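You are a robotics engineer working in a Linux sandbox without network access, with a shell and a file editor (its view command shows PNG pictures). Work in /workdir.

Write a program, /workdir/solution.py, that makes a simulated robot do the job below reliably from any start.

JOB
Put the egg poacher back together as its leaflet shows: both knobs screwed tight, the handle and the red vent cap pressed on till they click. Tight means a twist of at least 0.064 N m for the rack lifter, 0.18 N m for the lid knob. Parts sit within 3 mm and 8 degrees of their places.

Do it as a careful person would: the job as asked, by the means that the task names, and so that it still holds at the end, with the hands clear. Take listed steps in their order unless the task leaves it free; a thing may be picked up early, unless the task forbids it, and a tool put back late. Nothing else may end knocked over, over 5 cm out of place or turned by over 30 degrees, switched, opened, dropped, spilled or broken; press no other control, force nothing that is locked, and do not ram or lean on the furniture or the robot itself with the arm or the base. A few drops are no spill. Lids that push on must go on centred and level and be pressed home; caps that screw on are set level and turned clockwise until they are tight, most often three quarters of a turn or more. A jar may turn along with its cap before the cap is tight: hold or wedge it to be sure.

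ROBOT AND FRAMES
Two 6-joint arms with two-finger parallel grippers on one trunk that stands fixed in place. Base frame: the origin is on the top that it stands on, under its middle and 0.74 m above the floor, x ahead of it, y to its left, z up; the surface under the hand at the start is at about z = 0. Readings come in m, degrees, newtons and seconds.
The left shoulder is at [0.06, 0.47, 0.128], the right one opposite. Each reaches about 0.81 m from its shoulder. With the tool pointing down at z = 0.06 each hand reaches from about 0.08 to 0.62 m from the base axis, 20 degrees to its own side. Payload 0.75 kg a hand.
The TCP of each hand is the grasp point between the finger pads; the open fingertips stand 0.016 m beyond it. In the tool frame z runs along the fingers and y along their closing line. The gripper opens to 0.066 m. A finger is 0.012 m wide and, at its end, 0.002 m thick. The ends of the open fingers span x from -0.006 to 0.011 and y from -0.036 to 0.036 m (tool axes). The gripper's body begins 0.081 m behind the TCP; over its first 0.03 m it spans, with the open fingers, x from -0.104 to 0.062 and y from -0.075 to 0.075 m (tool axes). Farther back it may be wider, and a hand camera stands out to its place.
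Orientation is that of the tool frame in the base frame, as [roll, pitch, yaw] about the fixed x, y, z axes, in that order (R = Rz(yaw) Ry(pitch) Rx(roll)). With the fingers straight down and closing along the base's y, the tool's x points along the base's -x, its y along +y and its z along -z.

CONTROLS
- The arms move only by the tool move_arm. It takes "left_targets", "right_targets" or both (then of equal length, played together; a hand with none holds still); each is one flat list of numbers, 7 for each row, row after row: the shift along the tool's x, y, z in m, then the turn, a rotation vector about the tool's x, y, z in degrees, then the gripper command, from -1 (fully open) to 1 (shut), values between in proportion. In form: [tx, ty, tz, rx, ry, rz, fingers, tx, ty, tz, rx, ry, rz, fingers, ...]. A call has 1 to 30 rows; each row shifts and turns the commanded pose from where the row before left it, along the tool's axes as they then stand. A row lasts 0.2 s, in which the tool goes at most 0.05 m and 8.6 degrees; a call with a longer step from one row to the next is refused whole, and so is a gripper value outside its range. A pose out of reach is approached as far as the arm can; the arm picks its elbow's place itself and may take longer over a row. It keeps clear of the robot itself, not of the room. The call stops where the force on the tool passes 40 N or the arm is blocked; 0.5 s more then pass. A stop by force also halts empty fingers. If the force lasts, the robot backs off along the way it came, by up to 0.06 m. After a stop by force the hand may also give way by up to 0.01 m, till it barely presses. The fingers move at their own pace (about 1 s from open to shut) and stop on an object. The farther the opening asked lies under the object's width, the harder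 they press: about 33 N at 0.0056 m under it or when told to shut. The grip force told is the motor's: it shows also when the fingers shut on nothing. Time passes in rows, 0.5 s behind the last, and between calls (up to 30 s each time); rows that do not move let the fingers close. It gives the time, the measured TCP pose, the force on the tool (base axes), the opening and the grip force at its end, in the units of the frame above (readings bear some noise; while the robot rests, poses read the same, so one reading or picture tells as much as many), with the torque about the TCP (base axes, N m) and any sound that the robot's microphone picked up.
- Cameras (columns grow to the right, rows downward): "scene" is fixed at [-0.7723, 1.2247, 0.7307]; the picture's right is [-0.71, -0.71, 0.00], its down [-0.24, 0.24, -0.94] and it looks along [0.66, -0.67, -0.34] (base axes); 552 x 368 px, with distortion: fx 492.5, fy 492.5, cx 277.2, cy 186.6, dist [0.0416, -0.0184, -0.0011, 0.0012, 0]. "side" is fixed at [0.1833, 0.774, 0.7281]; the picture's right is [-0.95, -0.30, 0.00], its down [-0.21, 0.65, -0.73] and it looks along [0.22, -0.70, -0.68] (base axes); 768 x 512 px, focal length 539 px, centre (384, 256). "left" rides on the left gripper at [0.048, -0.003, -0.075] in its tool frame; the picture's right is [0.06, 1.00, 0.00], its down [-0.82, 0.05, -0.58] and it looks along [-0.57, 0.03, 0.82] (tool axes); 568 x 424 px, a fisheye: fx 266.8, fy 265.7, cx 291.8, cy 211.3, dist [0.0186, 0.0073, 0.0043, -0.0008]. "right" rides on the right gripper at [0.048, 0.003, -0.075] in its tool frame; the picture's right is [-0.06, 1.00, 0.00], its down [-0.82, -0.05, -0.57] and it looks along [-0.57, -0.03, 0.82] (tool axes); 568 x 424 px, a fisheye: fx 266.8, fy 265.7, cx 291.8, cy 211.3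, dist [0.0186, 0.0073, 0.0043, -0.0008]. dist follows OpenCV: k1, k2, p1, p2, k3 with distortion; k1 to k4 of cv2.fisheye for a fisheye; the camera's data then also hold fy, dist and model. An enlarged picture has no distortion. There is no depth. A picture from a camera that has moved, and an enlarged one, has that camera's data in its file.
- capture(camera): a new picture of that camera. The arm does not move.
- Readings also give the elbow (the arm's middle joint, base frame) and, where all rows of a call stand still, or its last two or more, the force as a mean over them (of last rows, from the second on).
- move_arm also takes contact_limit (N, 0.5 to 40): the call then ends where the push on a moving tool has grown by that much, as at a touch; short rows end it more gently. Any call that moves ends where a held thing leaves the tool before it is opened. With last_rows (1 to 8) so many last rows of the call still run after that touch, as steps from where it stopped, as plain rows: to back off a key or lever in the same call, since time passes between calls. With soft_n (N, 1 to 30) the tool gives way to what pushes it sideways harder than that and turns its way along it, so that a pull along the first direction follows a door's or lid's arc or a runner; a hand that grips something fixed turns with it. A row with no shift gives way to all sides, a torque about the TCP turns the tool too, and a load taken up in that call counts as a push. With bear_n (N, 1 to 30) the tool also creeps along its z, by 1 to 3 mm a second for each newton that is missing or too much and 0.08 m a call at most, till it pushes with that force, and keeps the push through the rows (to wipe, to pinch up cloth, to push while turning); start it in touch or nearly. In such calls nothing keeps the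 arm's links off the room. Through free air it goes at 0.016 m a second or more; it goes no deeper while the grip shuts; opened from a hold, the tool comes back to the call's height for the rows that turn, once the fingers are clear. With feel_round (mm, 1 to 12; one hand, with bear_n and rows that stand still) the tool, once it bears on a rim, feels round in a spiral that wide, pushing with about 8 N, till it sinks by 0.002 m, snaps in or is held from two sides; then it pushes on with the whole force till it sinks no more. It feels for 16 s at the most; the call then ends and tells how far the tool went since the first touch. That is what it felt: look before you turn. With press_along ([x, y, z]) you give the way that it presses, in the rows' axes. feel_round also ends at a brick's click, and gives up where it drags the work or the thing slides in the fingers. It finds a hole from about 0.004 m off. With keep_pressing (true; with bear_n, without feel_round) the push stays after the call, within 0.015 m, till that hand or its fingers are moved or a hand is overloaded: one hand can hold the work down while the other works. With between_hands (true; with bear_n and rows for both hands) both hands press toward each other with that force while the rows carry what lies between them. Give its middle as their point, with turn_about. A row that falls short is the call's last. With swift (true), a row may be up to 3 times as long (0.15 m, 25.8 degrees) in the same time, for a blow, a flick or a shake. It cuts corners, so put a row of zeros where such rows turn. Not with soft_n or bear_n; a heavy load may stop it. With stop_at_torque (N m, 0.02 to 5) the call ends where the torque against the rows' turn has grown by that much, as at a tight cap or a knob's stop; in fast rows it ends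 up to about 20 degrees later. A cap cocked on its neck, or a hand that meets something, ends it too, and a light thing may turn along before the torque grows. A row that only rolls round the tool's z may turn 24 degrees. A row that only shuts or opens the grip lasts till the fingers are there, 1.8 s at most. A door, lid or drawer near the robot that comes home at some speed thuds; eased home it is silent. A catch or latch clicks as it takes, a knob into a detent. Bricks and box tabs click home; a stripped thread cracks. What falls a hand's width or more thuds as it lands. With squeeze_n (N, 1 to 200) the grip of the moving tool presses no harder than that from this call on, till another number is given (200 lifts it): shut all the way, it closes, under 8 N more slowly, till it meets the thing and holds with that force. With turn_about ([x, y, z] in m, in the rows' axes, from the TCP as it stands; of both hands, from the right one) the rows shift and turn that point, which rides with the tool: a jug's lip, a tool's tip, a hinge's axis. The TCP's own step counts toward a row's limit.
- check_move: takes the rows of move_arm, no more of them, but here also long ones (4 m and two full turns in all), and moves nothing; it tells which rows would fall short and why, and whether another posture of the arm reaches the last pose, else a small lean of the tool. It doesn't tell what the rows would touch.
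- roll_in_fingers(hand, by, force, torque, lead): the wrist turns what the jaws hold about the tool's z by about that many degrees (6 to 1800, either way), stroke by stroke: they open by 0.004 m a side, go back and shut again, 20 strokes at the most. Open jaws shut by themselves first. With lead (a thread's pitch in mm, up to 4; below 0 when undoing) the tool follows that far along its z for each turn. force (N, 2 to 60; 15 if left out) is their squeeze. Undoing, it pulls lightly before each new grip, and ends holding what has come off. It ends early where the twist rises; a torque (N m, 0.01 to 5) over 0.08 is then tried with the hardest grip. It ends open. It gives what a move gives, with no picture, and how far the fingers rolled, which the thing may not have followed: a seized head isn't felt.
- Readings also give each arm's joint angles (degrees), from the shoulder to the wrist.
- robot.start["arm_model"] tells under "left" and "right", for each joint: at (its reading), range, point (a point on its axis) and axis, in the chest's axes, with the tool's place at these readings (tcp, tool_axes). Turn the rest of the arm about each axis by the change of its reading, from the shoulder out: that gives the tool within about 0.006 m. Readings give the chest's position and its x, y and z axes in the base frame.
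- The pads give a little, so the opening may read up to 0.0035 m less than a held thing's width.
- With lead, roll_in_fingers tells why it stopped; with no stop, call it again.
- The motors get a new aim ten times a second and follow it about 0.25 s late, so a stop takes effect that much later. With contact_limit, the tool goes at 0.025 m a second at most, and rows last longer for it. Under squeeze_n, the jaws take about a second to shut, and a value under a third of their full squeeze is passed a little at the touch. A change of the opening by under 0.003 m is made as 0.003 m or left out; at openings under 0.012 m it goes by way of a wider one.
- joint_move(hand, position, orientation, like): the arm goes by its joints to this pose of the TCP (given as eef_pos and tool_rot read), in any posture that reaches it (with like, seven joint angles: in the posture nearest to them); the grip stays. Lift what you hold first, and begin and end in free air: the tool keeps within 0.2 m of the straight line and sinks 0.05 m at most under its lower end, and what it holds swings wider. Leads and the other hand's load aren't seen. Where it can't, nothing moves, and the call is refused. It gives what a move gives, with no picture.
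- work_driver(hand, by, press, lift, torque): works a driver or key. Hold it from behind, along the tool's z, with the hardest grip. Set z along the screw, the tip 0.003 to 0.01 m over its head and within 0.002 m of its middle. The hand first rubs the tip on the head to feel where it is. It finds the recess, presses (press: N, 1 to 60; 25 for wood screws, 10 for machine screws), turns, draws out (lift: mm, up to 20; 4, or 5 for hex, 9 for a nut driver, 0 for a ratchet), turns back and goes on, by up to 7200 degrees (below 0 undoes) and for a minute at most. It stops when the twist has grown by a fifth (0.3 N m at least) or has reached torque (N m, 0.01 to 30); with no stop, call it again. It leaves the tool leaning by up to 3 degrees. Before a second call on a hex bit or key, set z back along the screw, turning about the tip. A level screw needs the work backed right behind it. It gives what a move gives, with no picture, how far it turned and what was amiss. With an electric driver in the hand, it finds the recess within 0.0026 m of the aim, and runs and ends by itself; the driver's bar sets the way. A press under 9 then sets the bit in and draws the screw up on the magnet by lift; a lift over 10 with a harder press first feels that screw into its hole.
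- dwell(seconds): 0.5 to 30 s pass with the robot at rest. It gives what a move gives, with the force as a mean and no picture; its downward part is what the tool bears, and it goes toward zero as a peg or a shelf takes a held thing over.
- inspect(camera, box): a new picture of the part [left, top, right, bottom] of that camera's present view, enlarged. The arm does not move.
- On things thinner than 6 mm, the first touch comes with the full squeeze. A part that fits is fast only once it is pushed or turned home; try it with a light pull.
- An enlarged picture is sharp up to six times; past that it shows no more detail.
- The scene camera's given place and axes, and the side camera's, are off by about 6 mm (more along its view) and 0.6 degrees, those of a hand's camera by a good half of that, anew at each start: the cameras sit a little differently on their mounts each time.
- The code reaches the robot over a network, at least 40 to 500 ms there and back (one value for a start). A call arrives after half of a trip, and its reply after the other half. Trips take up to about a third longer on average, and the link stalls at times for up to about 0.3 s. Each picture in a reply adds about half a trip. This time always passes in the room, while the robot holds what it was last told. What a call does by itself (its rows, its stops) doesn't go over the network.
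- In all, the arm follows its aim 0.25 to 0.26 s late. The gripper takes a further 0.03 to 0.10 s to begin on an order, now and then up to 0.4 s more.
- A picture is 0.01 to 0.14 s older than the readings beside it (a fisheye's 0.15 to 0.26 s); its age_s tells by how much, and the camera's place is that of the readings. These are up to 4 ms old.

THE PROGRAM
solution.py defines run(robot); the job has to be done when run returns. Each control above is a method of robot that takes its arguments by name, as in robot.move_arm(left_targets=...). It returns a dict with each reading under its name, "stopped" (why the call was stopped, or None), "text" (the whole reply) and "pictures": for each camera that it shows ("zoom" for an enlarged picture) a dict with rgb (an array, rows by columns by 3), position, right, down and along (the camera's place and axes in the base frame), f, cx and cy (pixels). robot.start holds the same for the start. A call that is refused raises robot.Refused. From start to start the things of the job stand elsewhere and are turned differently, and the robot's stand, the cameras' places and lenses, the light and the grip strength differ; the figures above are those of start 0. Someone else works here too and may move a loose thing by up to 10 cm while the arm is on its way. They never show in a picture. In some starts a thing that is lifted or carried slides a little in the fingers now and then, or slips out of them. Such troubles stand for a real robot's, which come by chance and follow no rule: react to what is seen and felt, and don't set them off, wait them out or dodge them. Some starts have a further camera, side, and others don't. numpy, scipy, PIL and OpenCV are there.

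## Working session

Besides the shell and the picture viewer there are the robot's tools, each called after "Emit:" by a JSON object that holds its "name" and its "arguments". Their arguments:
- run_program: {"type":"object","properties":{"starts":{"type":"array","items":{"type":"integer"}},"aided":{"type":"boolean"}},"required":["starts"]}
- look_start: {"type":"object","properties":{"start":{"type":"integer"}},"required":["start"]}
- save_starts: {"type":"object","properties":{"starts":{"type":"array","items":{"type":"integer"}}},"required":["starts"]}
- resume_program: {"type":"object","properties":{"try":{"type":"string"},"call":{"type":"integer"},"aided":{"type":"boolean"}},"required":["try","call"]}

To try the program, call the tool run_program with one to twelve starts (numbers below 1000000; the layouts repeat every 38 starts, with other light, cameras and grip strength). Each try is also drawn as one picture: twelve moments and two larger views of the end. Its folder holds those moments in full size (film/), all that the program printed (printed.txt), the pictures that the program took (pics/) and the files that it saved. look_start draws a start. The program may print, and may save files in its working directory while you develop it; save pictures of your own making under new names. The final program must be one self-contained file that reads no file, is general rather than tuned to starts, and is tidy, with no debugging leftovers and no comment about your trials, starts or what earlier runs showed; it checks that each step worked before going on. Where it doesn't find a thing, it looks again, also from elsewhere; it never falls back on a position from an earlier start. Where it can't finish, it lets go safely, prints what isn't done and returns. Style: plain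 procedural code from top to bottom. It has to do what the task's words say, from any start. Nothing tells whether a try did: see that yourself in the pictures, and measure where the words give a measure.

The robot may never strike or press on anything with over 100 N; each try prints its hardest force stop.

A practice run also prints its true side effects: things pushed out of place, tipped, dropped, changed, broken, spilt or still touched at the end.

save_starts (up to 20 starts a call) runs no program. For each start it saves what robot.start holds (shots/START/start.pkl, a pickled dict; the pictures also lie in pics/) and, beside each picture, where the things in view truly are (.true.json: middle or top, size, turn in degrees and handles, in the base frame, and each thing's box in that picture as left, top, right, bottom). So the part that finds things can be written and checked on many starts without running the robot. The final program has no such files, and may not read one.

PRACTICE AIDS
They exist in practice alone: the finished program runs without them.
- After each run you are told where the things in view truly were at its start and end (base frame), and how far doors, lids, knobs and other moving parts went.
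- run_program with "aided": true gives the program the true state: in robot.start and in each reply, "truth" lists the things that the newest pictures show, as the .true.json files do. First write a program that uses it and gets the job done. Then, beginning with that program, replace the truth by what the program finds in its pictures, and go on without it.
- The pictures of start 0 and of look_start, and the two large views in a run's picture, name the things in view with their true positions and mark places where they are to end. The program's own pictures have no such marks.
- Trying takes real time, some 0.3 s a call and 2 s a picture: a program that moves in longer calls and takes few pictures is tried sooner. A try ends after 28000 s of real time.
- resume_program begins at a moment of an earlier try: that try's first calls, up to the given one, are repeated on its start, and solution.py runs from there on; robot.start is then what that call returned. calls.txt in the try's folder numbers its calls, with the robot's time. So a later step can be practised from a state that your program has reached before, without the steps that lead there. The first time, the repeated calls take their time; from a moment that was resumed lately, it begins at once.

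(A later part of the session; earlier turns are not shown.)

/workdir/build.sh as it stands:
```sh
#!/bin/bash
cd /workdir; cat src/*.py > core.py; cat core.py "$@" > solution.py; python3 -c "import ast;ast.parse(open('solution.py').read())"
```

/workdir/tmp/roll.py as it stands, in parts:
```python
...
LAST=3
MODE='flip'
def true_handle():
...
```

View /workdir/runs/077_start204/film.png

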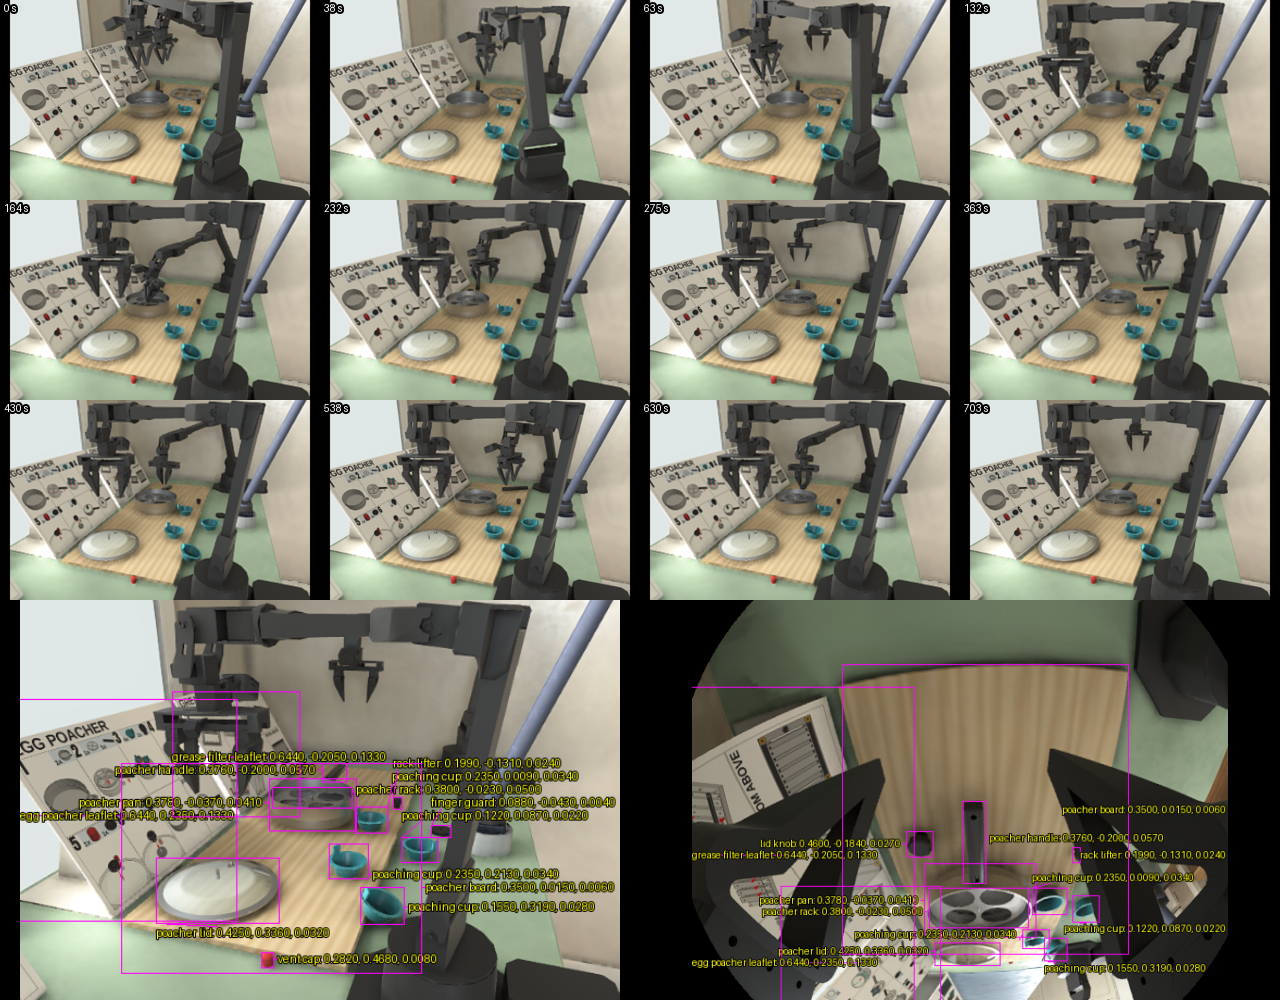

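```bash
cd /workdir; sed -i "s/^MODE='flip'/MODE='side'/" tmp/roll.py && ./build.sh devlog.py tmp/roll.py && cat dev.py | head -60; ls runs/*/*exam_handle.pkl | wc -l
```

```text
import pickle, glob, json, sys, time
sys.path.insert(0,'/workdir')
from core import *
import core
np.set_printoptions(suppress=True,linewidth=200,precision=2)
def load(f): return pickle.load(open(f,'rb'))
def fake(s): begin(SimpleNamespace(start=load(f'/workdir/shots/{s}/start.pkl')))
def oldview(f,h):
    p=load(f); return locate_view(make_view(h,p,p['r'][h+'_width']))
def truths(s):
    th={}
    for f in sorted(glob.glob(f'/workdir/shots/{s}/pics/*.true.json')):
        for t in json.load(open(f))['things']: th[(t['name'],tuple(t['centre']))]=t
    return list(th.values())
def overlay(view,items,sc=1,mask=True,local=False):
    im=cv2.resize(view.rgb,None,fx=sc,fy=sc,interpolation=cv2.INTER_CUBIC)
    if mask:
        for c in cv2.findContours(cv2.resize(view.free.astype(np.uint8),None,fx=sc,fy=sc),cv2.RETR_LIST,cv2.CHAIN_APPROX_NONE)[0]: cv2.polylines(im,[c],True,(0,120,255),1)
    for shape,pose in items:
        T=pose if local else inverse(view.camera)@pose
        uv=to_pixels(view,apply(T,outline(shape,T)[0]))
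        for u,v in uv[is_free(view,uv)]: cv2.circle(im,(int(((u+.5)*sc-.5)*16),int(((v+.5)*sc-.5)*16)),12,(255,0,255),-1,cv2.LINE_AA,4)
    return im
def sheet(ims,out='/workdir/tmp/a.png',cols=3,w=None):
    w=w or ims[0].shape[1]; ims=[cv2.resize(i,(w,int(i.shape[0]*w/i.shape[1])),interpolation=cv2.INTER_AREA) for i in ims]; h=max(i.shape[0] for i in ims)
    W=np.zeros((h*((len(ims)+cols-1)//cols),w*cols,3),np.uint8)
    for k,i in enumerate(ims): W[k//cols*h:k//cols*h+i.shape[0],k%cols*w:k%cols*w+w]=i
    cv2.imwrite(out,W[...,::-1])
def unslim(d):
    v=SimpleNamespace(**{**d,'heights':None}); v.image=cv2.GaussianBlur(np.sqrt(v.rgb.astype(np.float32) + 8), (0, 0), 0.7); return v
def load_survey(d,verbose=False):
    S=load(d+'/survey.pkl'); begin(SimpleNamespace(start=S['start']))
    V=[unslim(v) for v in S['views']]; T=[unslim(v) for v in S['tips']]
    sh=[calibrate_mount(h,[v for v in V[::2]+T if v.hand==h]) for h in HANDS]
    V=[locate_view(v) for v in V]
    share,arms,board=calibrate_joints(V,state.board)
    for h in HANDS: state.arm[h].offsets,state.arm[h].mount=arms[h]
    state.board=board
    if verbose:
        print(d,np.array(sh),round(share,2),place_of(board)/MM,round(yaw_of(board)/DEG,2))
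        for h in HANDS: a=state.arm[h]; print('  ',h,a.offsets/DEG,(place_of(a.mount)-place_of(a.read_mount))/MM,rotation_vector(a.mount@inverse(a.read_mount))/DEG)
    return [locate_view(v) for v in V],[locate_view(v) for v in T],S['start'].get('truth')
def load_close(d):
    S=load(d+'/close.pkl'); begin(SimpleNamespace(start=S['start']))
    for h in HANDS: state.arm[h].offsets,state.arm[h].mount=S['arm'][h]
    state.board=S['board']
    return [locate_view(unslim(v)) for v in S['views']],{k:[locate_view(unslim(v)) for v in vs] for k,vs in S['close'].items()},S['start']['truth']
def truth_pose(tr,name,k=0):
    t=sorted([t for t in tr if t['name']==name],key=lambda t:t['centre'][1])[k]
    return shift(t['centre'][0],t['centre'][1],t['foot_top_z'][0])@spin(t['yaw']*DEG)
def truth_list(tr):
    b=[t for t in tr if t['name']=='poacher board'][0]
    off=state.board@inverse(shift(b['centre'][0],b['centre'][1],0)@spin((b['yaw']+90)*DEG)); out=[]
    for t in tr:
        k=t['name'].split()[-1]
        if k in SHAPES: out.append((k,off@shift(t['centre'][0],t['centre'][1],t['foot_top_z'][0])@spin(t['yaw']*DEG+(np.pi/2 if k=='cup' else 0))@shift(-.016 if k=='pan' else 0),t['tilt']))
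    return out
def surveys():
    for s in (0,2,9,14): yield s,load_survey(f'runs/011_start{s}')[0]
    for s in (20,27): yield s,load_close(f'runs/012_start{s}')[0]
452
```

Emit:
{"name": "run_program", "arguments": {"starts": [2,7,9,14], "aided": true}}

```text
start 2: the program ran to its end; ended at 496 s after 283 calls; force stops 0; side effects: none; picture: runs/078_start2/film.png
truly, at the start (base frame, m): poacher pan middle [0.405, -0.001, 0.041], turned -90.0 degrees; poacher rack middle [0.267, -0.318, 0.022], turned 136.0 degrees; poaching cup middle [0.155, 0.343, 0.027], turned -72.0 degrees; poaching cup middle [0.235, 0.213, 0.034], turned -125.0 degrees; poaching cup middle [0.122, -0.068, 0.022], turned 152.0 degrees; poaching cup middle [0.131, 0.087, 0.022], turned 1.0 degrees; poacher lid middle [0.41, 0.25, 0.032], turned -90.0 degrees; finger guard middle [0.205, -0.08, 0.016], turned -90.0 degrees; rack lifter middle [0.256, -0.131, 0.024], turned -180.0 degrees; lid knob middle [0.49, -0.13, 0.027], turned -90.0 degrees; vent cap middle [0.342, 0.414, 0.02], turned -139.0 degrees; poacher handle middle [0.48, -0.261, 0.021], turned -90.0 degrees; poacher board middle [0.35, 0.015, 0.006], turned -90.0 degrees; grease filter leaflet middle [0.644, -0.205, 0.133], turned -90.0 degrees; egg poacher leaflet middle [0.644, 0.235, 0.133], turned -90.0 degrees
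truly, at the end (base frame, m): poacher pan middle [0.382, -0.04, 0.041], turned -92.0 degrees; poacher rack middle [0.383, -0.027, 0.05], turned 88.0 degrees; poaching cup middle [0.154, 0.343, 0.027], turned -72.0 degrees; poaching cup middle [0.235, 0.213, 0.034], turned -125.0 degrees; poaching cup middle [0.122, -0.068, 0.022], turned 152.0 degrees; poaching cup middle [0.131, 0.087, 0.022], turned 1.0 degrees; poacher lid middle [0.41, 0.25, 0.032], turned -90.0 degrees; finger guard middle [0.205, -0.08, 0.016], turned -90.0 degrees; rack lifter middle [0.256, -0.131, 0.024], turned -180.0 degrees; lid knob middle [0.49, -0.13, 0.027], turned -90.0 degrees; vent cap middle [0.342, 0.414, 0.02], turned -139.0 degrees; poacher handle middle [0.376, -0.202, 0.057], turned -93.0 degrees; egg poacher leaflet middle [0.644, 0.235, 0.133], turned -90.0 degrees; grease filter leaflet middle [0.644, -0.205, 0.133], turned -90.0 degrees; poacher board middle [0.35, 0.015, 0.006], turned -90.0 degrees
The egg poacher is put together.

start 7: the program ran to its end; ended at 518 s after 325 calls; force stops 0; side effects: none; picture: runs/078_start7/film.png
truly, at the start (base frame, m): poacher pan middle [0.405, -0.001, 0.041], turned -90.0 degrees; poacher rack middle [0.275, -0.25, 0.022], turned -90.0 degrees; poaching cup middle [0.15, 0.346, 0.022], turned 11.0 degrees; poaching cup middle [0.235, 0.213, 0.034], turned -125.0 degrees; poaching cup middle [0.235, 0.111, 0.034], turned -65.0 degrees; poaching cup middle [0.122, -0.028, 0.022], turned -25.0 degrees; poacher lid middle [0.41, 0.25, 0.032], turned -90.0 degrees; finger guard middle [0.109, 0.148, 0.004], turned 57.0 degrees; rack lifter middle [0.416, -0.158, 0.024], turned -136.0 degrees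; lid knob middle [0.49, -0.13, 0.027], turned -90.0 degrees; vent cap middle [0.271, 0.384, 0.02], turned -3.0 degrees; poacher handle middle [0.472, -0.25, 0.021], turned -44.0 degrees; poacher board middle [0.35, 0.015, 0.006], turned -90.0 degrees; grease filter leaflet middle [0.644, -0.205, 0.133], turned -90.0 degrees; egg poacher leaflet middle [0.644, 0.235, 0.133], turned -90.0 degrees
truly, at the end (base frame, m): poacher pan middle [0.361, -0.027, 0.041], turned -88.0 degrees; poacher rack middle [0.361, -0.011, 0.05], turned -90.0 degrees; poaching cup middle [0.15, 0.346, 0.022], turned 11.0 degrees; poaching cup middle [0.235, 0.213, 0.034], turned -125.0 degrees; poaching cup middle [0.235, 0.111, 0.034], turned -65.0 degrees; poaching cup middle [0.122, -0.028, 0.022], turned -25.0 degrees; poacher lid middle [0.41, 0.25, 0.032], turned -90.0 degrees; finger guard middle [0.109, 0.148, 0.004], turned 57.0 degrees; rack lifter middle [0.416, -0.158, 0.024], turned -136.0 degrees; lid knob middle [0.49, -0.13, 0.027], turned -90.0 degrees; vent cap middle [0.271, 0.384, 0.02], turned -3.0 degrees; poacher handle middle [0.366, -0.189, 0.057], turned -89.0 degrees; egg poacher leaflet middle [0.644, 0.235, 0.133], turned -90.0 degrees; grease filter leaflet middle [0.644, -0.205, 0.133], turned -90.0 degrees; poacher board middle [0.35, 0.015, 0.006], turned -90.0 degrees
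fitting the handle: the fingers did not close on the handle
The egg poacher is put together.

start 9: the program ran to its end; ended at 422 s after 313 calls; force stops 0; side effects: none; picture: runs/078_start9/film.png
truly, at the start (base frame, m): poacher pan middle [0.405, -0.051, 0.041], turned -90.0 degrees; poacher rack middle [0.275, -0.3, 0.022], turned -90.0 degrees; poaching cup middle [0.207, 0.311, 0.034], turned -25.0 degrees; poaching cup middle [0.235, 0.163, 0.034], turned -125.0 degrees; poaching cup middle [0.129, -0.006, 0.022], turned -78.0 degrees; poaching cup middle [0.235, -0.041, 0.034], turned -100.0 degrees; poacher lid middle [0.41, 0.2, 0.032], turned -90.0 degrees; finger guard middle [0.205, -0.13, 0.016], turned -90.0 degrees; rack lifter middle [0.11, -0.179, 0.012], turned 179.0 degrees; lid knob middle [0.424, -0.27, 0.027], turned 125.0 degrees; vent cap middle [0.287, 0.356, 0.02], turned -125.0 degrees; poacher handle middle [0.48, -0.311, 0.021], turned -90.0 degrees; poacher board middle [0.35, -0.035, 0.006], turned -90.0 degrees; egg poacher leaflet middle [0.644, 0.185, 0.133], turned -90.0 degrees; grease filter leaflet middle [0.644, -0.255, 0.133], turned -90.0 degrees
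truly, at the end (base frame, m): poacher pan middle [0.397, -0.057, 0.041], turned -87.0 degrees; poacher rack middle [0.395, -0.043, 0.05], turned -87.0 degrees; poaching cup middle [0.207, 0.311, 0.034], turned -25.0 degrees; poaching cup middle [0.235, 0.163, 0.034], turned -125.0 degrees; poaching cup middle [0.129, -0.006, 0.022], turned -78.0 degrees; poaching cup middle [0.235, -0.041, 0.034], turned -100.0 degrees; poacher lid middle [0.41, 0.2, 0.032], turned -90.0 degrees; finger guard middle [0.205, -0.13, 0.016], turned -90.0 degrees; rack lifter middle [0.11, -0.179, 0.012], turned 179.0 degrees; lid knob middle [0.391, -0.361, 0.027], turned 110.0 degrees; vent cap middle [0.287, 0.356, 0.02], turned -125.0 degrees; poacher handle middle [0.404, -0.219, 0.057], turned -88.0 degrees; grease filter leaflet middle [0.644, -0.255, 0.133], turned -90.0 degrees; egg poacher leaflet middle [0.644, 0.185, 0.133], turned -90.0 degrees; poacher board middle [0.35, -0.035, 0.006], turned -90.0 degrees
The egg poacher is put together.

start 14: the program ran to its end; ended at 411 s after 323 calls; force stops 0; side effects: none; picture: runs/078_start14/film.png
truly, at the start (base frame, m): poacher pan middle [0.405, -0.001, 0.041], turned -90.0 degrees; poacher rack middle [0.275, -0.25, 0.022], turned -90.0 degrees; poaching cup middle [0.156, 0.319, 0.028], turned -65.0 degrees; poaching cup middle [0.235, 0.213, 0.034], turned -125.0 degrees; poaching cup middle [0.122, 0.087, 0.022], turned 65.0 degrees; poaching cup middle [0.235, 0.009, 0.034], turned -100.0 degrees; poacher lid middle [0.425, 0.336, 0.032], turned 179.0 degrees; finger guard middle [0.088, -0.043, 0.004], turned -65.0 degrees; rack lifter middle [0.199, -0.131, 0.024], turned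 -171.0 degrees; lid knob middle [0.41, -0.182, 0.027], turned 108.0 degrees; vent cap middle [0.282, 0.468, 0.008], turned -31.0 degrees; poacher handle middle [0.47, -0.339, 0.021], turned -74.0 degrees; poacher board middle [0.35, 0.015, 0.006], turned -90.0 degrees; grease filter leaflet middle [0.644, -0.205, 0.133], turned -90.0 degrees; egg poacher leaflet middle [0.644, 0.235, 0.133], turned -90.0 degrees
truly, at the end (base frame, m): poacher pan middle [0.379, -0.037, 0.041], turned -90.0 degrees; poacher rack middle [0.378, -0.021, 0.05], turned -90.0 degrees; poaching cup middle [0.155, 0.319, 0.028], turned -65.0 degrees; poaching cup middle [0.235, 0.213, 0.034], turned -125.0 degrees; poaching cup middle [0.122, 0.087, 0.022], turned 65.0 degrees; poaching cup middle [0.235, 0.009, 0.034], turned -100.0 degrees; poacher lid middle [0.425, 0.336, 0.032], turned 180.0 degrees; finger guard middle [0.088, -0.043, 0.004], turned -65.0 degrees; rack lifter middle [0.199, -0.131, 0.024], turned -171.0 degrees; lid knob middle [0.461, -0.183, 0.027], turned 107.0 degrees; vent cap middle [0.282, 0.468, 0.008], turned -31.0 degrees; poacher handle middle [0.379, -0.2, 0.057], turned -90.0 degrees; egg poacher leaflet middle [0.644, 0.235, 0.133], turned -90.0 degrees; grease filter leaflet middle [0.644, -0.205, 0.133], turned -90.0 degrees; poacher board middle [0.35, 0.015, 0.006], turned -90.0 degrees
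The egg poacher is put together.
```

```bash
cd /workdir && for s in 2 7 9 14; do echo "=== $s"; sed -n '/STEP 2/,$p' runs/078_start$s/log.txt | grep -E "LAID|ROLL|ROOM|TROUBLE|PICK|MAKE|held h|exam handle|snap|pop|thud|sink False|stopped" | cut -c1-200; done; grep -n "def load_kept" -A14 dev.py
```

```text
=== 2
[302] #18 exam handle True 0.74 key 0.9 [-0.2  2.   0.7] -> [ 477.5 -265.4   12. ] tilt[-0.  0.] yaw-90.9 true[2 4 0] t0
[302] ROOM right [ 275. -225.   12.] tilt[0. 0.] yaw-75.0 [0.2] [ 17.6  19.8 125.4  66.1  56.8 -47. ] [ 17.6  19.8 125.4  66.1  56.8 -47. ]
[302] PICK handle right cost 0.4 w0.024 [ 477.6 -261.9   32. ] tilt[-0.  0.] yaw89.1v => [ 477.6 -261.9   32. ] tilt[-0.  0.] yaw89.1v
[344] #20 held handle 0.72 [-1.   0.2 -2.1] [0.2 0.  0.2] w 0.023 true[3 1 1] t0
[365] LAID [([274, -225, 21], 0)]
[380] #22 exam handle True 0.88 key 0.37 [-2.6 -3.3  1.6] -> [ 272.4 -228.3   13.6] tilt[-10.1  -2.7] yaw-165.5 true[ 2  2 -1] t0
[380] PICK handle right cost 0.7 w0.024 [ 330.  -209.7   33.3] tilt[-10.1  -2.7] yaw14.5v => [ 375.6 -146.7   69.3] tilt[-0.1  0. ] yaw87.5v
[411] #24 held handle 0.81 [-0.4 -0.1 -0.8] [-0.6 -3.2 -1. ] w 0.0237 true[ 2  3 -1] t8
[420] #25 held handle 0.76 [0. 0. 0.] [-0. -0. -0.] w 0.0237 true[ 2  3 -1] t2
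[434] #27 held handle 0.67 [0. 0. 0.] [-0. -0. -0.] w 0.0237 true[ 2  4 -1] t2
   call 254 {'bear_n': 22} | heard: snap
=== 7
[278] #18 exam handle True 0.88 key 0.43 [-2.9  0.1  2.6] -> [ 466.1 -247.5   14.8] tilt[-6.   4.9] yaw-44.1 true[ 5 -3 -2] t0
[278] ROOM right [ 440. -315.   12.] tilt[0. 0.] yaw150.0 [0.1] [ 45.8  28.  111.6 -69.8  52.3  37.4] [ 45.8  28.  111.6 -69.8  52.3  37.4]
[278] PICK handle right cost 1.0 w0.024 [ 465.3 -243.    34.5] tilt[-6.   4.9] yaw135.9v => [ 465.3 -243.    34.5] tilt[-6.   4.9] yaw135.9v
[308] #20 held handle 0.71 [ 1.   0.1 -2.5] [0.2 0.2 0.1] w 0.0231 true[ 6 -3 -2] t7
[328] LAID [([450, -318, 21], 0)]
[340] #22 exam handle True 0.83 key 0.0 [-2.7  3.9 15.1] -> [ 437.3 -311.1   27.1] tilt[-44.4 -71. ] yaw60.3v true[ 5 -2 -5] t0
[340] ROLL True [ 437.3 -311.1   27.1] tilt[-44.4 -71. ] yaw60.3v [([450, -318, 21], 0)]
[340] ROOM right [ 440. -315.   12.] tilt[0. 0.] yaw75.0 [0.1] [ 40.5  22.5 118.6 -80.1  37.7  32.3] [ 40.5  22.5 118.6 -80.1  37.7  32.3]
[340] PICK handle right cost 0.2 w0.0176 [ 448.7 -313.2   44.9] tilt[1.3 6.5] yaw58.1v => [ 448.7 -313.2   44.9] tilt[1.3 6.5] yaw58.1v
[362] TROUBLE the fingers did not close on the handle [ 451.5 -312.3   44.9] tilt[1.1 6.5] yaw59.2v F[2.2, 0.5, 8.7] T[-0.21, 0.38, 0.05] w0.0231 
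[402] #29 exam handle True 0.78 key 0.92 [  7.5  -6.7 -13.1] -> [ 447.4 -316.7   14.1] tilt[ 0.1 -0. ] yaw-121.3 true[ 5 -3 -2] t0
[402] PICK handle right cost 5.0 w0.024 [ 475.2 -271.    34.2] tilt[ 0.1 -0. ] yaw-121.3v => [ 357.6 -130.5   69.5] tilt[-0.1 -0.5] yaw-86.8v
[427] #31 held handle 0.83 [ 0.1 -0.1 -0.4] [-1.  -0.   0.3] w 0.0234 true[ 6 -4 -2] t0
[435] #32 held handle 0.78 [-0.1 -0.  -0.1] [-0.1  2.4 -0.1] w 0.0234 true[ 6 -3 -1] t4
[446] #34 held handle 0.81 [-0.5  0.1 -0.4] [-0.1  0.3  0.1] w 0.0234 true[ 6 -1 -1] t2
[452]   sink False [-0.8  0.5 -6.5] 9:3 7:3 7:7 7:7 6:14
   call 298 {'bear_n': 22} | heard: snap
=== 9
[204] MAKE WAY knob 0
[204] PICK knob right cost 0.0 w0.037 [ 428.1 -267.6   45.6] tilt[-0. -0.] yaw30.4v => [ 398.4 -359.1   43. ] tilt[0. 0.] yaw15.0v
[238]   sink False [-0.8 -0.5 -1.7] 13:5 6:5 3:5 2:11 2:17
[288] #23 exam handle True 0.83 key 0.98 [-2.1  1.1  2.2] -> [ 480.6 -310.4   14.5] tilt[-0.1  0. ] yaw-90.1 true[-1  0 -2] t0
[288] ROOM right [ 290. -195.   12.] tilt[0. 0.] yaw180.0 [0.2] [ 77.5  21.1 123.2 -72.2  51.8  43.5] [ 77.5  21.1 123.2 -72.2  51.8  43.5]
[288] PICK handle right cost 0.4 w0.024 [ 480.6 -306.8   34.5] tilt[-0.1  0. ] yaw89.9v => [ 480.6 -306.8   34.5] tilt[-0.1  0. ] yaw89.9v
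[308] #25 held handle 0.87 [-0.9  0.1 -0.9] [ 0.3 -0.   0.2] w 0.0229 true[-2  1 -3] t0
[324] LAID [([290, -195, 21], 0)]
[333] #27 exam handle True 0.96 key 0.99 [1.7 1.4 1.8] -> [ 291.7 -193.6   13.8] tilt[-0.  0.] yaw-90.5 true[-2 -1 -2] t0
[333] PICK handle right cost 9.5 w0.024 [ 292.2 -140.1   33.7] tilt[-0.  0.] yaw-90.5v => [ 401.8 -167.5   70.3] tilt[-0.1 -0.1] yaw-88.3v
[356] #29 held handle 0.88 [ 1.1  0.  -1.2] [ 0.2  0.1 -0.3] w 0.0233 true[-2 -1 -2] t0
[363] #30 held handle 0.90 [ 0.3 -0.   0.2] [-0.3 -0.  -0. ] w 0.0233 true[-2  0 -3] t0
[370] #32 held handle 0.75 [0. 0. 0.] [0. 0. 0.] w 0.0233 true[-2  0 -3] t0
   call 287 {'bear_n': 22} | heard: snap
=== 14
[201] MAKE WAY knob 0
[201] PICK knob right cost 0.0 w0.037 [ 406.7 -179.1   43.2] tilt[ 0. -0.] yaw31.4v => [ 458.  -178.2   43. ] tilt[0. 0.] yaw30.0v
[284] #23 exam handle True 0.90 key 0.89 [0.5 3.4 0.1] -> [ 465.7 -336.    12. ] tilt[0. 0.] yaw-73.7 true[ 4 -3  0] t0
[284] ROOM right [ 260. -210.   12.] tilt[0. 0.] yaw-75.0 [0.2] [ 21.7  18.6 127.3  69.3  54.4 -46.7] [ 21.7  18.6 127.3  69.3  54.4 -46.7]
[284] PICK handle right cost 0.7 w0.024 [ 464.8 -332.6   32. ] tilt[0. 0.] yaw106.3v => [ 464.8 -332.6   32. ] tilt[0. 0.] yaw106.3v
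[303] #25 held handle 0.74 [-0.3 -0.  -0.7] [-0.8  0.5  0.1] w 0.0231 true[ 5 -3  0] t0
[318] LAID [([265, -211, 21], 0)]
[328] #27 exam handle True 0.90 key 0.28 [ 0.3 -2.9  1.4] -> [ 260.3 -212.9   13.4] tilt[-9.1 -2.5] yaw-165.2 true[ 5  1 -1] t0
[328] PICK handle right cost 0.7 w0.024 [ 317.9 -194.3   33.2] tilt[-9.1 -2.5] yaw14.8v => [ 371.3 -138.4   68.9] tilt[-0.1 -0.1] yaw90.0v
[343]   sink False [ 0.1 -0.8 -0.9] 40:5 27:4 17:5 8:5 3:3 2:6 1:16
[349] #29 held handle 0.83 [-0.  -0.2 -1.5] [-0.5  1.   0.3] w 0.0233 true[5 0 0] t8
[355] #30 held handle 0.78 [0. 0. 0.] [-0.  0. -0.] w 0.0233 true[ 6 -2  0] t2
[365] #32 held handle 0.85 [0. 0. 0.] [-0.  0. -0.] w 0.0231 true[ 6 -3 -1] t2
   call 295 {'bear_n': 22} | heard: snap
65:def load_kept(f):
66-    """a pkl written by devlog.keep -> (thing, views, record)"""
67-    D=load(glob.glob('/workdir/runs/'+f)[0]); vars(state).update(D['state'])
68-    state.arm={h:SimpleNamespace(offsets=a[0],mount=a[1],read_mount=a[2],grip=-1,cast=a[3] if len(a)>3 else 1.05) for h,a in D['arm'].items()}
69-    return (state.things[D['index']] if D['index'] is not None else None),[locate_view(unslim(v)) for v in D['views']],D
70-def recalibrate(run):
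71-    _,V,D=load_kept(run+'/000_survey.pkl'); state.board=shift(.35,0,0)
72-    for a in state.arm.values(): a.offsets=np.zeros(6); a.mount=a.read_mount
73-    F=[calibrate_mount(h,[v for v in V if v.hand==h]) for h in HANDS]; V=[locate_view(v) for v in V]
74-    m0={h:state.arm[h].mount for h in HANDS}
75-    share,arms,state.board=calibrate_joints(V,F,shift(.35,0,0))
76-    for h in HANDS: state.arm[h].offsets,state.arm[h].mount=arms[h]
77-    return [locate_view(v) for v in V],F,share,m0
78-state.shunned=[]
```

```bash
cd /workdir && grep -E "DROP handle|TROUBLE|exam handle|held handle|GAVE" runs/041_start25/log.txt | cut -c1-220 | head -20; echo; grep -h -A12 "DROP handle" runs/0*/log.txt | grep -E "DROP handle|exam handle" | cut -c1-200; echo; grep -h "exam handle" runs/0[4-7]*/log.txt | awk '{print $5,$6,$8}' | sort | awk '{k=($3=="None")?"none":(($3<0.5)?"low":"ok"); c[$1" "k]++} END{for(i in c)print i,c[i]}'
```

```text
[121] TROUBLE the rack is no longer where it was [ 272.  -297.4   80. ] tilt[ 6.8 -6.2] yaw45.0v F[6.7, 7.2, -0.9] T[-0.25, 0.26, 0.07] w0.0359 
[201] TROUBLE the rack slipped out of the fingers [ 359.8 -254.4  121.1] tilt[ 7.  -6.6] yaw45.6v F[4.0, 2.7, 2.7] T[-0.19, 0.27, 0.03] w0.0 
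[364] #43 exam handle True 0.79 key 0.97 [ 0.6  1.  -0.4] -> [ 455.  -391.3   12. ] tilt[-0.   0.1] yaw-142.9 true[ 2 -1  0] t0
[381] #45 held handle 0.82 [ 0.9  0.  -0.4] [-0.3 -0.1 -0.1] w 0.0234 true[ 2 -1  0] t0
[386] DROP handle t=0.18 [ 452.9 -357.8   98.1] tilt[-0.5 -0.4] yaw-132.9
[389] TROUBLE the handle slipped out of the fingers [ 488.1 -319.6  117.7] tilt[ 0.1 -0.3] yaw-132.9v F[-5.6, -1.1, -2.3] T[0.13, -0.21, -0.03] w0.0 
[416] #50 exam handle True 0.83 key 0.19 [-0.8  4.9  2.7] -> [ 451.9 -353.    14.7] tilt[15.9 17.1] yaw-132.9 true[ 2 -3 -2] t0
[439] TROUBLE the fingers did not close on the handle [ 436.4 -381.8   35.4] tilt[16.2 16.8] yaw-133.0v F[-0.2, -2.4, 10.3] T[-0.09, -0.05, -0.01] w0.0273 
[470] #56 exam handle True 0.82 key 0.16 [-3.8 -0.6 -2.1] -> [ 449.3 -352.2   14.8] tilt[15.7 16.9] yaw-132.8 true[ 2 -2 -2] t0
[493] TROUBLE the fingers did not close on the handle [ 434.1 -381.4   35.1] tilt[16.  16.3] yaw-132.9v F[1.0, -3.3, 13.4] T[-0.07, 0.24, 0.07] w0.0273 
[522] #62 exam handle True 0.83 key 0.18 [-2.7 -0.2 -1.9] -> [ 447.5 -351.3   14.8] tilt[15.6 16.8] yaw-132.8 true[ 2 -2 -2] t0
[545] TROUBLE the fingers did not close on the handle [ 431.9 -379.5   35.1] tilt[15.8 16.5] yaw-132.8v F[3.2, -0.8, 11.4] T[-0.1, 0.18, 0.08] w0.0273 
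[575] #68 exam handle True 0.82 key 0.19 [-3.6 -0.4 -2.1] -> [ 444.7 -350.5   14.6] tilt[15.7 16.8] yaw-133.0 true[ 2 -2 -2] t0
[581] TROUBLE the handle is no longer where it was [ 442.7 -386.4   74.8] tilt[15.7 17.3] yaw46.9v F[1.4, -0.2, 5.1] T[-0.04, 0.3, 0.18] w0.0538 
[586] GAVE UP fitting the handle could not be done
[638] TROUBLE the cup slipped out of the fingers [434.7 -69.5 129.1] tilt[ 7.5 -7.1] yaw50.3v F[-6.8, -7.5, -3.9] T[0.3, -0.17, -0.03] w0.0 
[678] TROUBLE the fingers did not get round the cup [408.3 -70.1  82. ] tilt[21.4 16.5] yaw86.3v F[16.6, 11.9, -1.3] T[-0.15, 0.28, 0.13] w0.0195 
[788] TROUBLE the cup slipped out of the fingers [271.5  56.2 132.7] tilt[6.6 2.7] yaw95.9v F[1.3, 4.0, -3.6] T[0.1, 0.08, 0.08] w0.0 
[932] TROUBLE the cup slipped out of the fingers [302.3 107.1 139.7] tilt[-16.7   4.9] yaw-104.6v F[3.3, -3.8, 5.5] T[0.2, 0.17, -0.09] w0.0 
[1044] TROUBLE the cup slipped out of the fingers [223.2 172.6 138.5] tilt[0.4 0.1] yaw-89.9v F[-5.6, 9.0, -3.3] T[-0.2, -0.01, 0.0] w0.0 

[432] DROP handle t=1.00 [ 379.6 -206.8  100.3] tilt[ 0.2 -0.2] yaw-91.1
[467] #37 exam handle False  key None [0. 0. 0.] -> [ 379.4 -207.3   12. ] tilt[0. 0.] yaw-91.1 true[-9 -4 24] t18
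[591] #45 exam handle True 0.51 key 0.27 [-1.9  5.   6. ] -> [ 376.7 -203.    18.3] tilt[  4.2 -15.4] yaw-88.0 true[-4 -7 18] t18
[627] #51 exam handle False  key None [0. 0. 0.] -> [ 376.7 -203.    18.3] tilt[  4.2 -15.4] yaw-88.0 true[-4 -7 18] t18
[302] DROP handle t=1.00 [ 363.  -208.3   93.4] tilt[0.4 0. ] yaw-95.5
[328] #32 exam handle False  key None [0. 0. 0.] -> [ 362.9 -208.8   12. ] tilt[0. 0.] yaw-95.3 true[ 7  2 24] t17
[359] #37 exam handle False  key None [0. 0. 0.] -> [391.7 -80.1  48. ] tilt[-0.  -0.1] yaw-6.0 true[ -22 -127  -12] t17
[440] #42 exam handle False  key None [0. 0. 0.] -> [ 364.2 -209.6   12. ] tilt[-0.1  0. ] yaw84.6 true[ 6  3 24] t17
[448] #44 exam handle False  key None [0. 0. 0.] -> [ 370.9 -234.4   12.1] tilt[0.1 0. ] yaw80.1 true[-1 27 24] t17
[472] #49 exam handle False  key None [0. 0. 0.] -> [ 362.9 -208.8   12. ] tilt[0. 0.] yaw-95.3 true[ 7  2 24] t17
[339] DROP handle t=0.80 [ 386.3 -209.2   89.4] tilt[ 0.  -0.1] yaw-89.5
[368] #32 exam handle False 0.44 key None [0. 0. 0.] -> [ 385.5 -209.7   32.7] tilt[13.1 26.1] yaw-89.6 true[  3  15 -19] t0
[400] #37 exam handle True 0.74 key 0.94 [-1.   0.7  0.4] -> [ 393.4 -199.5   12.3] tilt[-0. -0.] yaw-111.2 true[-1  2  0] t0
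[514] DROP handle t=1.00 [ 380.9 -208.2   99.5] tilt[ 0.1 -0.2] yaw-92.1
[548] #48 exam handle True 0.90 key 0.87 [-2.   3.  -4.9] -> [ 379.3 -206.    37.2] tilt[17.9 -2.3] yaw-92.0 true[-9 -3 -2] t18
[315] DROP handle t=1.00 [ 364.7 -206.1   92.6] tilt[ 0.4 -0.2] yaw-93.9
[342] #32 exam handle True 0.93 key 0.95 [ 6.2  2.7 -4. ] -> [ 369.9 -202.3   36.7] tilt[18.3 -1.6] yaw-91.5 true[ 5  2 -1] t18
[354] DROP handle t=0.31 [ 461.9 -274.1   95.2] tilt[-0.4 -0.2] yaw-87.6
[384] #32 exam handle True 0.87 key 0.95 [-0.7  0.  -0.7] -> [ 461.6 -273.9   11.3] tilt[-0. -0.] yaw-88.5 true[-6 -5  1] t0
[386] DROP handle t=0.18 [ 452.9 -357.8   98.1] tilt[-0.5 -0.4] yaw-132.9
[416] #50 exam handle True 0.83 key 0.19 [-0.8  4.9  2.7] -> [ 451.9 -353.    14.7] tilt[15.9 17.1] yaw-132.9 true[ 2 -3 -2] t0
[470] #56 exam handle True 0.82 key 0.16 [-3.8 -0.6 -2.1] -> [ 449.3 -352.2   14.8] tilt[15.7 16.9] yaw-132.8 true[ 2 -2 -2] t0

True low 12
False none 24
True ok 280
```

```bash
cd /workdir; grep -n "def screened" -A22 src/30_vision.py; grep -n "def layers_of" -A14 src/30_vision.py; grep -n "def displaced" -A8 src/30_vision.py; grep -n "^def fit(" -A40 src/30_vision.py; grep -H "exam handle True" runs/0[3-7]*/log.txt | awk '{for(i=1;i<=NF;i++) if($i=="key") k=$(i+1); if (k<0.6) print $0}' | cut -c1-200; nproc
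```

```text
222:def screened(views, *things):
223-    """The views that show the first part, knowing what the parts not named hide of it."""
224-    heights = height_map(things)
225-    points = apply(things[0].pose, POINTS[things[0].kind][::7])
226-    return [SimpleNamespace(**{**vars(view), "heights": heights}) for view in views
227-            if is_free(view, to_pixels(view, apply(inverse(view.camera), points))).any()]
228-
229-
230-def layers_of(thing):
231-    """The shapes that show where a part is, its own outline first, each with the part it is of."""
232-    layers = [(SHAPES[other.kind], other) for other in fitted_to(thing) if other.kind not in STEEL]
233-    if not layers and thing.kind in KEYS:
234-        layers = [(KEYS[thing.kind], thing)]
235-    return [(SHAPES[thing.kind], thing)] + layers
236-
237-
238-def slides_of(thing):
239-    """The shifts that its edges hardly show: those along the handle's length."""
240-    return [slide * MM * thing.pose[:3, 0] for slide in range(-72, 73, 6) if slide and thing.kind == "handle"]
241-
242-
243-def refit(thing, views, side=5 * MM, height=1 * MM, tilt=0.3 * DEG, yaw=4 * DEG):
244-    """Refines a part's pose, which is known that well; returns the share of its edges found."""
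230:def layers_of(thing):
231-    """The shapes that show where a part is, its own outline first, each with the part it is of."""
232-    layers = [(SHAPES[other.kind], other) for other in fitted_to(thing) if other.kind not in STEEL]
233-    if not layers and thing.kind in KEYS:
234-        layers = [(KEYS[thing.kind], thing)]
235-    return [(SHAPES[thing.kind], thing)] + layers
236-
237-
238-def slides_of(thing):
239-    """The shifts that its edges hardly show: those along the handle's length."""
240-    return [slide * MM * thing.pose[:3, 0] for slide in range(-72, 73, 6) if slide and thing.kind == "handle"]
241-
242-
243-def refit(thing, views, side=5 * MM, height=1 * MM, tilt=0.3 * DEG, yaw=4 * DEG):
244-    """Refines a part's pose, which is known that well; returns the share of its edges found."""
212:def displaced(pose, x, about):
213-    """A pose shifted by x[:3] and turned about a point by x[3:6] (base axes)."""
214-    return shift(about + x[:3]) @ turn(x[3:6]) @ shift(-about) @ pose
215-
216-
217-def windows_from(widest, narrowest=0.7 * MM):
218-    count = int(np.log(widest / narrowest) / np.log(1.5)) + 2
219-    return np.geomspace(widest, narrowest, count)
220-
169:def fit(sights, spread, windows, start=0.0):
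170-    """Fits parameters, known to lie within spread of zero, to the pictures' edges.
171-
172-    sights(x) lists each view with a shape and that shape's pose in the camera's frame.
173-    Returns the parameters and the share of the edges in sight that were found in their place.
174-    """
175-    spread = np.array(spread, float)
176-    x, share = start / spread, 0.0
177-    for window in windows:
178-        now = sights(x * spread)
179-        nearby = [sights((x + 1e-3 * unit) * spread) for unit in np.eye(len(x))]
180-        slopes, misses, weights = [np.zeros((0, len(x)))], [np.zeros(0)], [np.zeros(0)]
181-        for k, (view, shape, pose) in enumerate(now):
182-            edges = find_edges(view, shape, pose, window)
183-            if edges is None:
184-                continue
185-            pixels = to_pixels(view, np.array(
186-                [apply(each[k][2], edges.points) for each in [now] + nearby]))
187-            slopes.append(((pixels[1:] - pixels[0]) * edges.across).sum(2).T * 3e3 / edges.reach)
188-            misses.append(3 * edges.miss / edges.reach)
189-            weights.append(edges.weight)
190-        slope, miss, weight = np.vstack(slopes), np.concatenate(misses), np.concatenate(weights)
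191-        step = np.zeros(len(x))
192-        for _ in range(6):
193-            trust = 0.3 * weight / (1 + (miss - slope @ step) ** 2) ** 2
194-            step = np.linalg.solve(slope.T * trust @ slope + np.eye(len(x)),
195-                                   slope.T * trust @ miss - x)
196-        x += step
197-        share = np.sum((abs(miss - slope @ step) < 1.5) * (weight > 0.3)) / max(len(miss), 25)
198-    return x * spread, share
199-
200-
201-def fit_firmly(sights, spread, windows, starts):
202-    """Like fit; unless that explains nearly all edges, a clearly better fit from another start wins."""
203-    x, share = fit(sights, spread, windows)
204-    for start in starts:
205-        if share < 0.85:
206-            other = fit(sights, spread, windows[2:], start)
207-            if other[1] > share + 0.08:
208-                x, share = other
209-    return x, share
runs/034_start20/log.txt:[591] #45 exam handle True 0.51 key 0.27 [-1.9  5.   6. ] -> [ 376.7 -203.    18.3] tilt[  4.2 -15.4] yaw-88.0 true[-4 -7 18] t18
runs/034_start20/log.txt:[2639] #240 exam handle True 0.50 key 0.38 [-0.  -2.6 -4.7] -> [ 372.2 -211.6   42.8] tilt[ 9.6 -6.9] yaw-98.4 true[-6 -5 -7] t18
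runs/034_start20/log.txt:[2708] #245 exam handle True 0.50 key 0.43 [ 2.9 -2.1 -2.1] -> [ 372.9 -212.7   40.7] tilt[11.5 -7.3] yaw-97.6 true[-7 -3 -5] t18
runs/034_start20/log.txt:[4042] #371 exam handle True 0.47 key 0.32 [-2.1  0.3  0.2] -> [ 375.6 -205.6   37.4] tilt[11.6  3.1] yaw-89.1 true[-9 -1 -2] t18
runs/034_start20/log.txt:[4112] #376 exam handle True 0.52 key 0.43 [-1.   1.1 -0.8] -> [ 376.  -204.3   36.5] tilt[12.8 -0.1] yaw-93.5 true[-9 -2 -1] t18
runs/034_start20/log.txt:[4336] #391 exam handle True 0.76 key 0.59 [-2.4 -2.6  1.1] -> [ 373.8 -203.5   40.5] tilt[16.6  9.3] yaw-92.8 true[-8 -3 -5] t18
runs/034_start20/log.txt:[4411] #396 exam handle True 0.76 key 0.57 [ 0.9  0.6 -0.2] -> [ 373.5 -204.    40.4] tilt[16.5  9.7] yaw-92.6 true[-8 -3 -5] t18
runs/034_start20/log.txt:[4482] #401 exam handle True 0.76 key 0.58 [-0.3 -2.4  0.2] -> [ 372.9 -204.1   40.5] tilt[16.5  9.3] yaw-92.7 true[-7 -2 -5] t18
runs/034_start20/log.txt:[4557] #406 exam handle True 0.76 key 0.55 [0.7 2.1 0.6] -> [ 372.3 -204.1   41.1] tilt[16.5 10.8] yaw-92.3 true[-8 -2 -5] t18
runs/034_start20/log.txt:[4711] #416 exam handle True 0.76 key 0.57 [0.7 3.6 0.5] -> [ 372.6 -204.    40.7] tilt[16.4 10.2] yaw-92.1 true[-8 -2 -5] t18
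runs/034_start20/log.txt:[4844] #426 exam handle True 0.75 key 0.54 [-0.7 -0.2  0.8] -> [ 372.2 -204.2   41.1] tilt[16.5 11.6] yaw-92.2 true[-8 -2 -5] t18
runs/041_start25/log.txt:[416] #50 exam handle True 0.83 key 0.19 [-0.8  4.9  2.7] -> [ 451.9 -353.    14.7] tilt[15.9 17.1] yaw-132.9 true[ 2 -3 -2] t0
runs/041_start25/log.txt:[470] #56 exam handle True 0.82 key 0.16 [-3.8 -0.6 -2.1] -> [ 449.3 -352.2   14.8] tilt[15.7 16.9] yaw-132.8 true[ 2 -2 -2] t0
runs/041_start25/log.txt:[522] #62 exam handle True 0.83 key 0.18 [-2.7 -0.2 -1.9] -> [ 447.5 -351.3   14.8] tilt[15.6 16.8] yaw-132.8 true[ 2 -2 -2] t0
runs/041_start25/log.txt:[575] #68 exam handle True 0.82 key 0.19 [-3.6 -0.4 -2.1] -> [ 444.7 -350.5   14.6] tilt[15.7 16.8] yaw-133.0 true[ 2 -2 -2] t0
runs/044_start45/log.txt:[273] #18 exam handle True 0.91 key 0.55 [-2.4 -0.6  2.7] -> [ 466.6 -246.9   15.3] tilt[-4.8  3.9] yaw-44.1 true[ 5 -4 -3] t0
runs/060_start75/log.txt:[279] #18 exam handle True 0.80 key 0.39 [0.1 0.5 1.6] -> [ 444.1 -319.1   13.2] tilt[-9.2 -8.1] yaw-137.6 true[ 7 -2 -1] t0
runs/061_start113/log.txt:[237] #18 exam handle True 0.88 key 0.41 [0.1 0.2 3. ] -> [ 443.9 -318.9   13.9] tilt[-8.3 -7.6] yaw-137.5 true[ 7 -2 -1] t0
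runs/061_start79/log.txt:[272] #24 exam handle True 0.57 key 0.1 [ 7.1 31.6 -0.5] -> [ 480.4 -310.7   13.1] tilt[-0.  0.] yaw87.2 true[ 4 22 -1] t0
runs/061_start83/log.txt:[251] #21 exam handle True 0.90 key 0.53 [-2.7 -0.4  2.6] -> [ 466.5 -247.8   14.7] tilt[-5.6  4.7] yaw-44.3 true[ 5 -3 -2] t0
runs/077_start204/log.txt:[274] #23 exam handle True 0.81 key 0.0 [-6.   0.1 11.1] -> [ 458.8 -339.    22.8] tilt[ 17.3 -60.4] yaw-73.8v true[ 4 -2  2] t0
runs/078_start14/log.txt:[328] #27 exam handle True 0.90 key 0.28 [ 0.3 -2.9  1.4] -> [ 260.3 -212.9   13.4] tilt[-9.1 -2.5] yaw-165.2 true[ 5  1 -1] t0
runs/078_start2/log.txt:[380] #22 exam handle True 0.88 key 0.37 [-2.6 -3.3  1.6] -> [ 272.4 -228.3   13.6] tilt[-10.1  -2.7] yaw-165.5 true[ 2  2 -1] t0
runs/078_start7/log.txt:[278] #18 exam handle True 0.88 key 0.43 [-2.9  0.1  2.6] -> [ 466.1 -247.5   14.8] tilt[-6.   4.9] yaw-44.1 true[ 5 -3 -2] t0
runs/078_start7/log.txt:[340] #22 exam handle True 0.83 key 0.0 [-2.7  3.9 15.1] -> [ 437.3 -311.1   27.1] tilt[-44.4 -71. ] yaw60.3v true[ 5 -2 -5] t0
2
```

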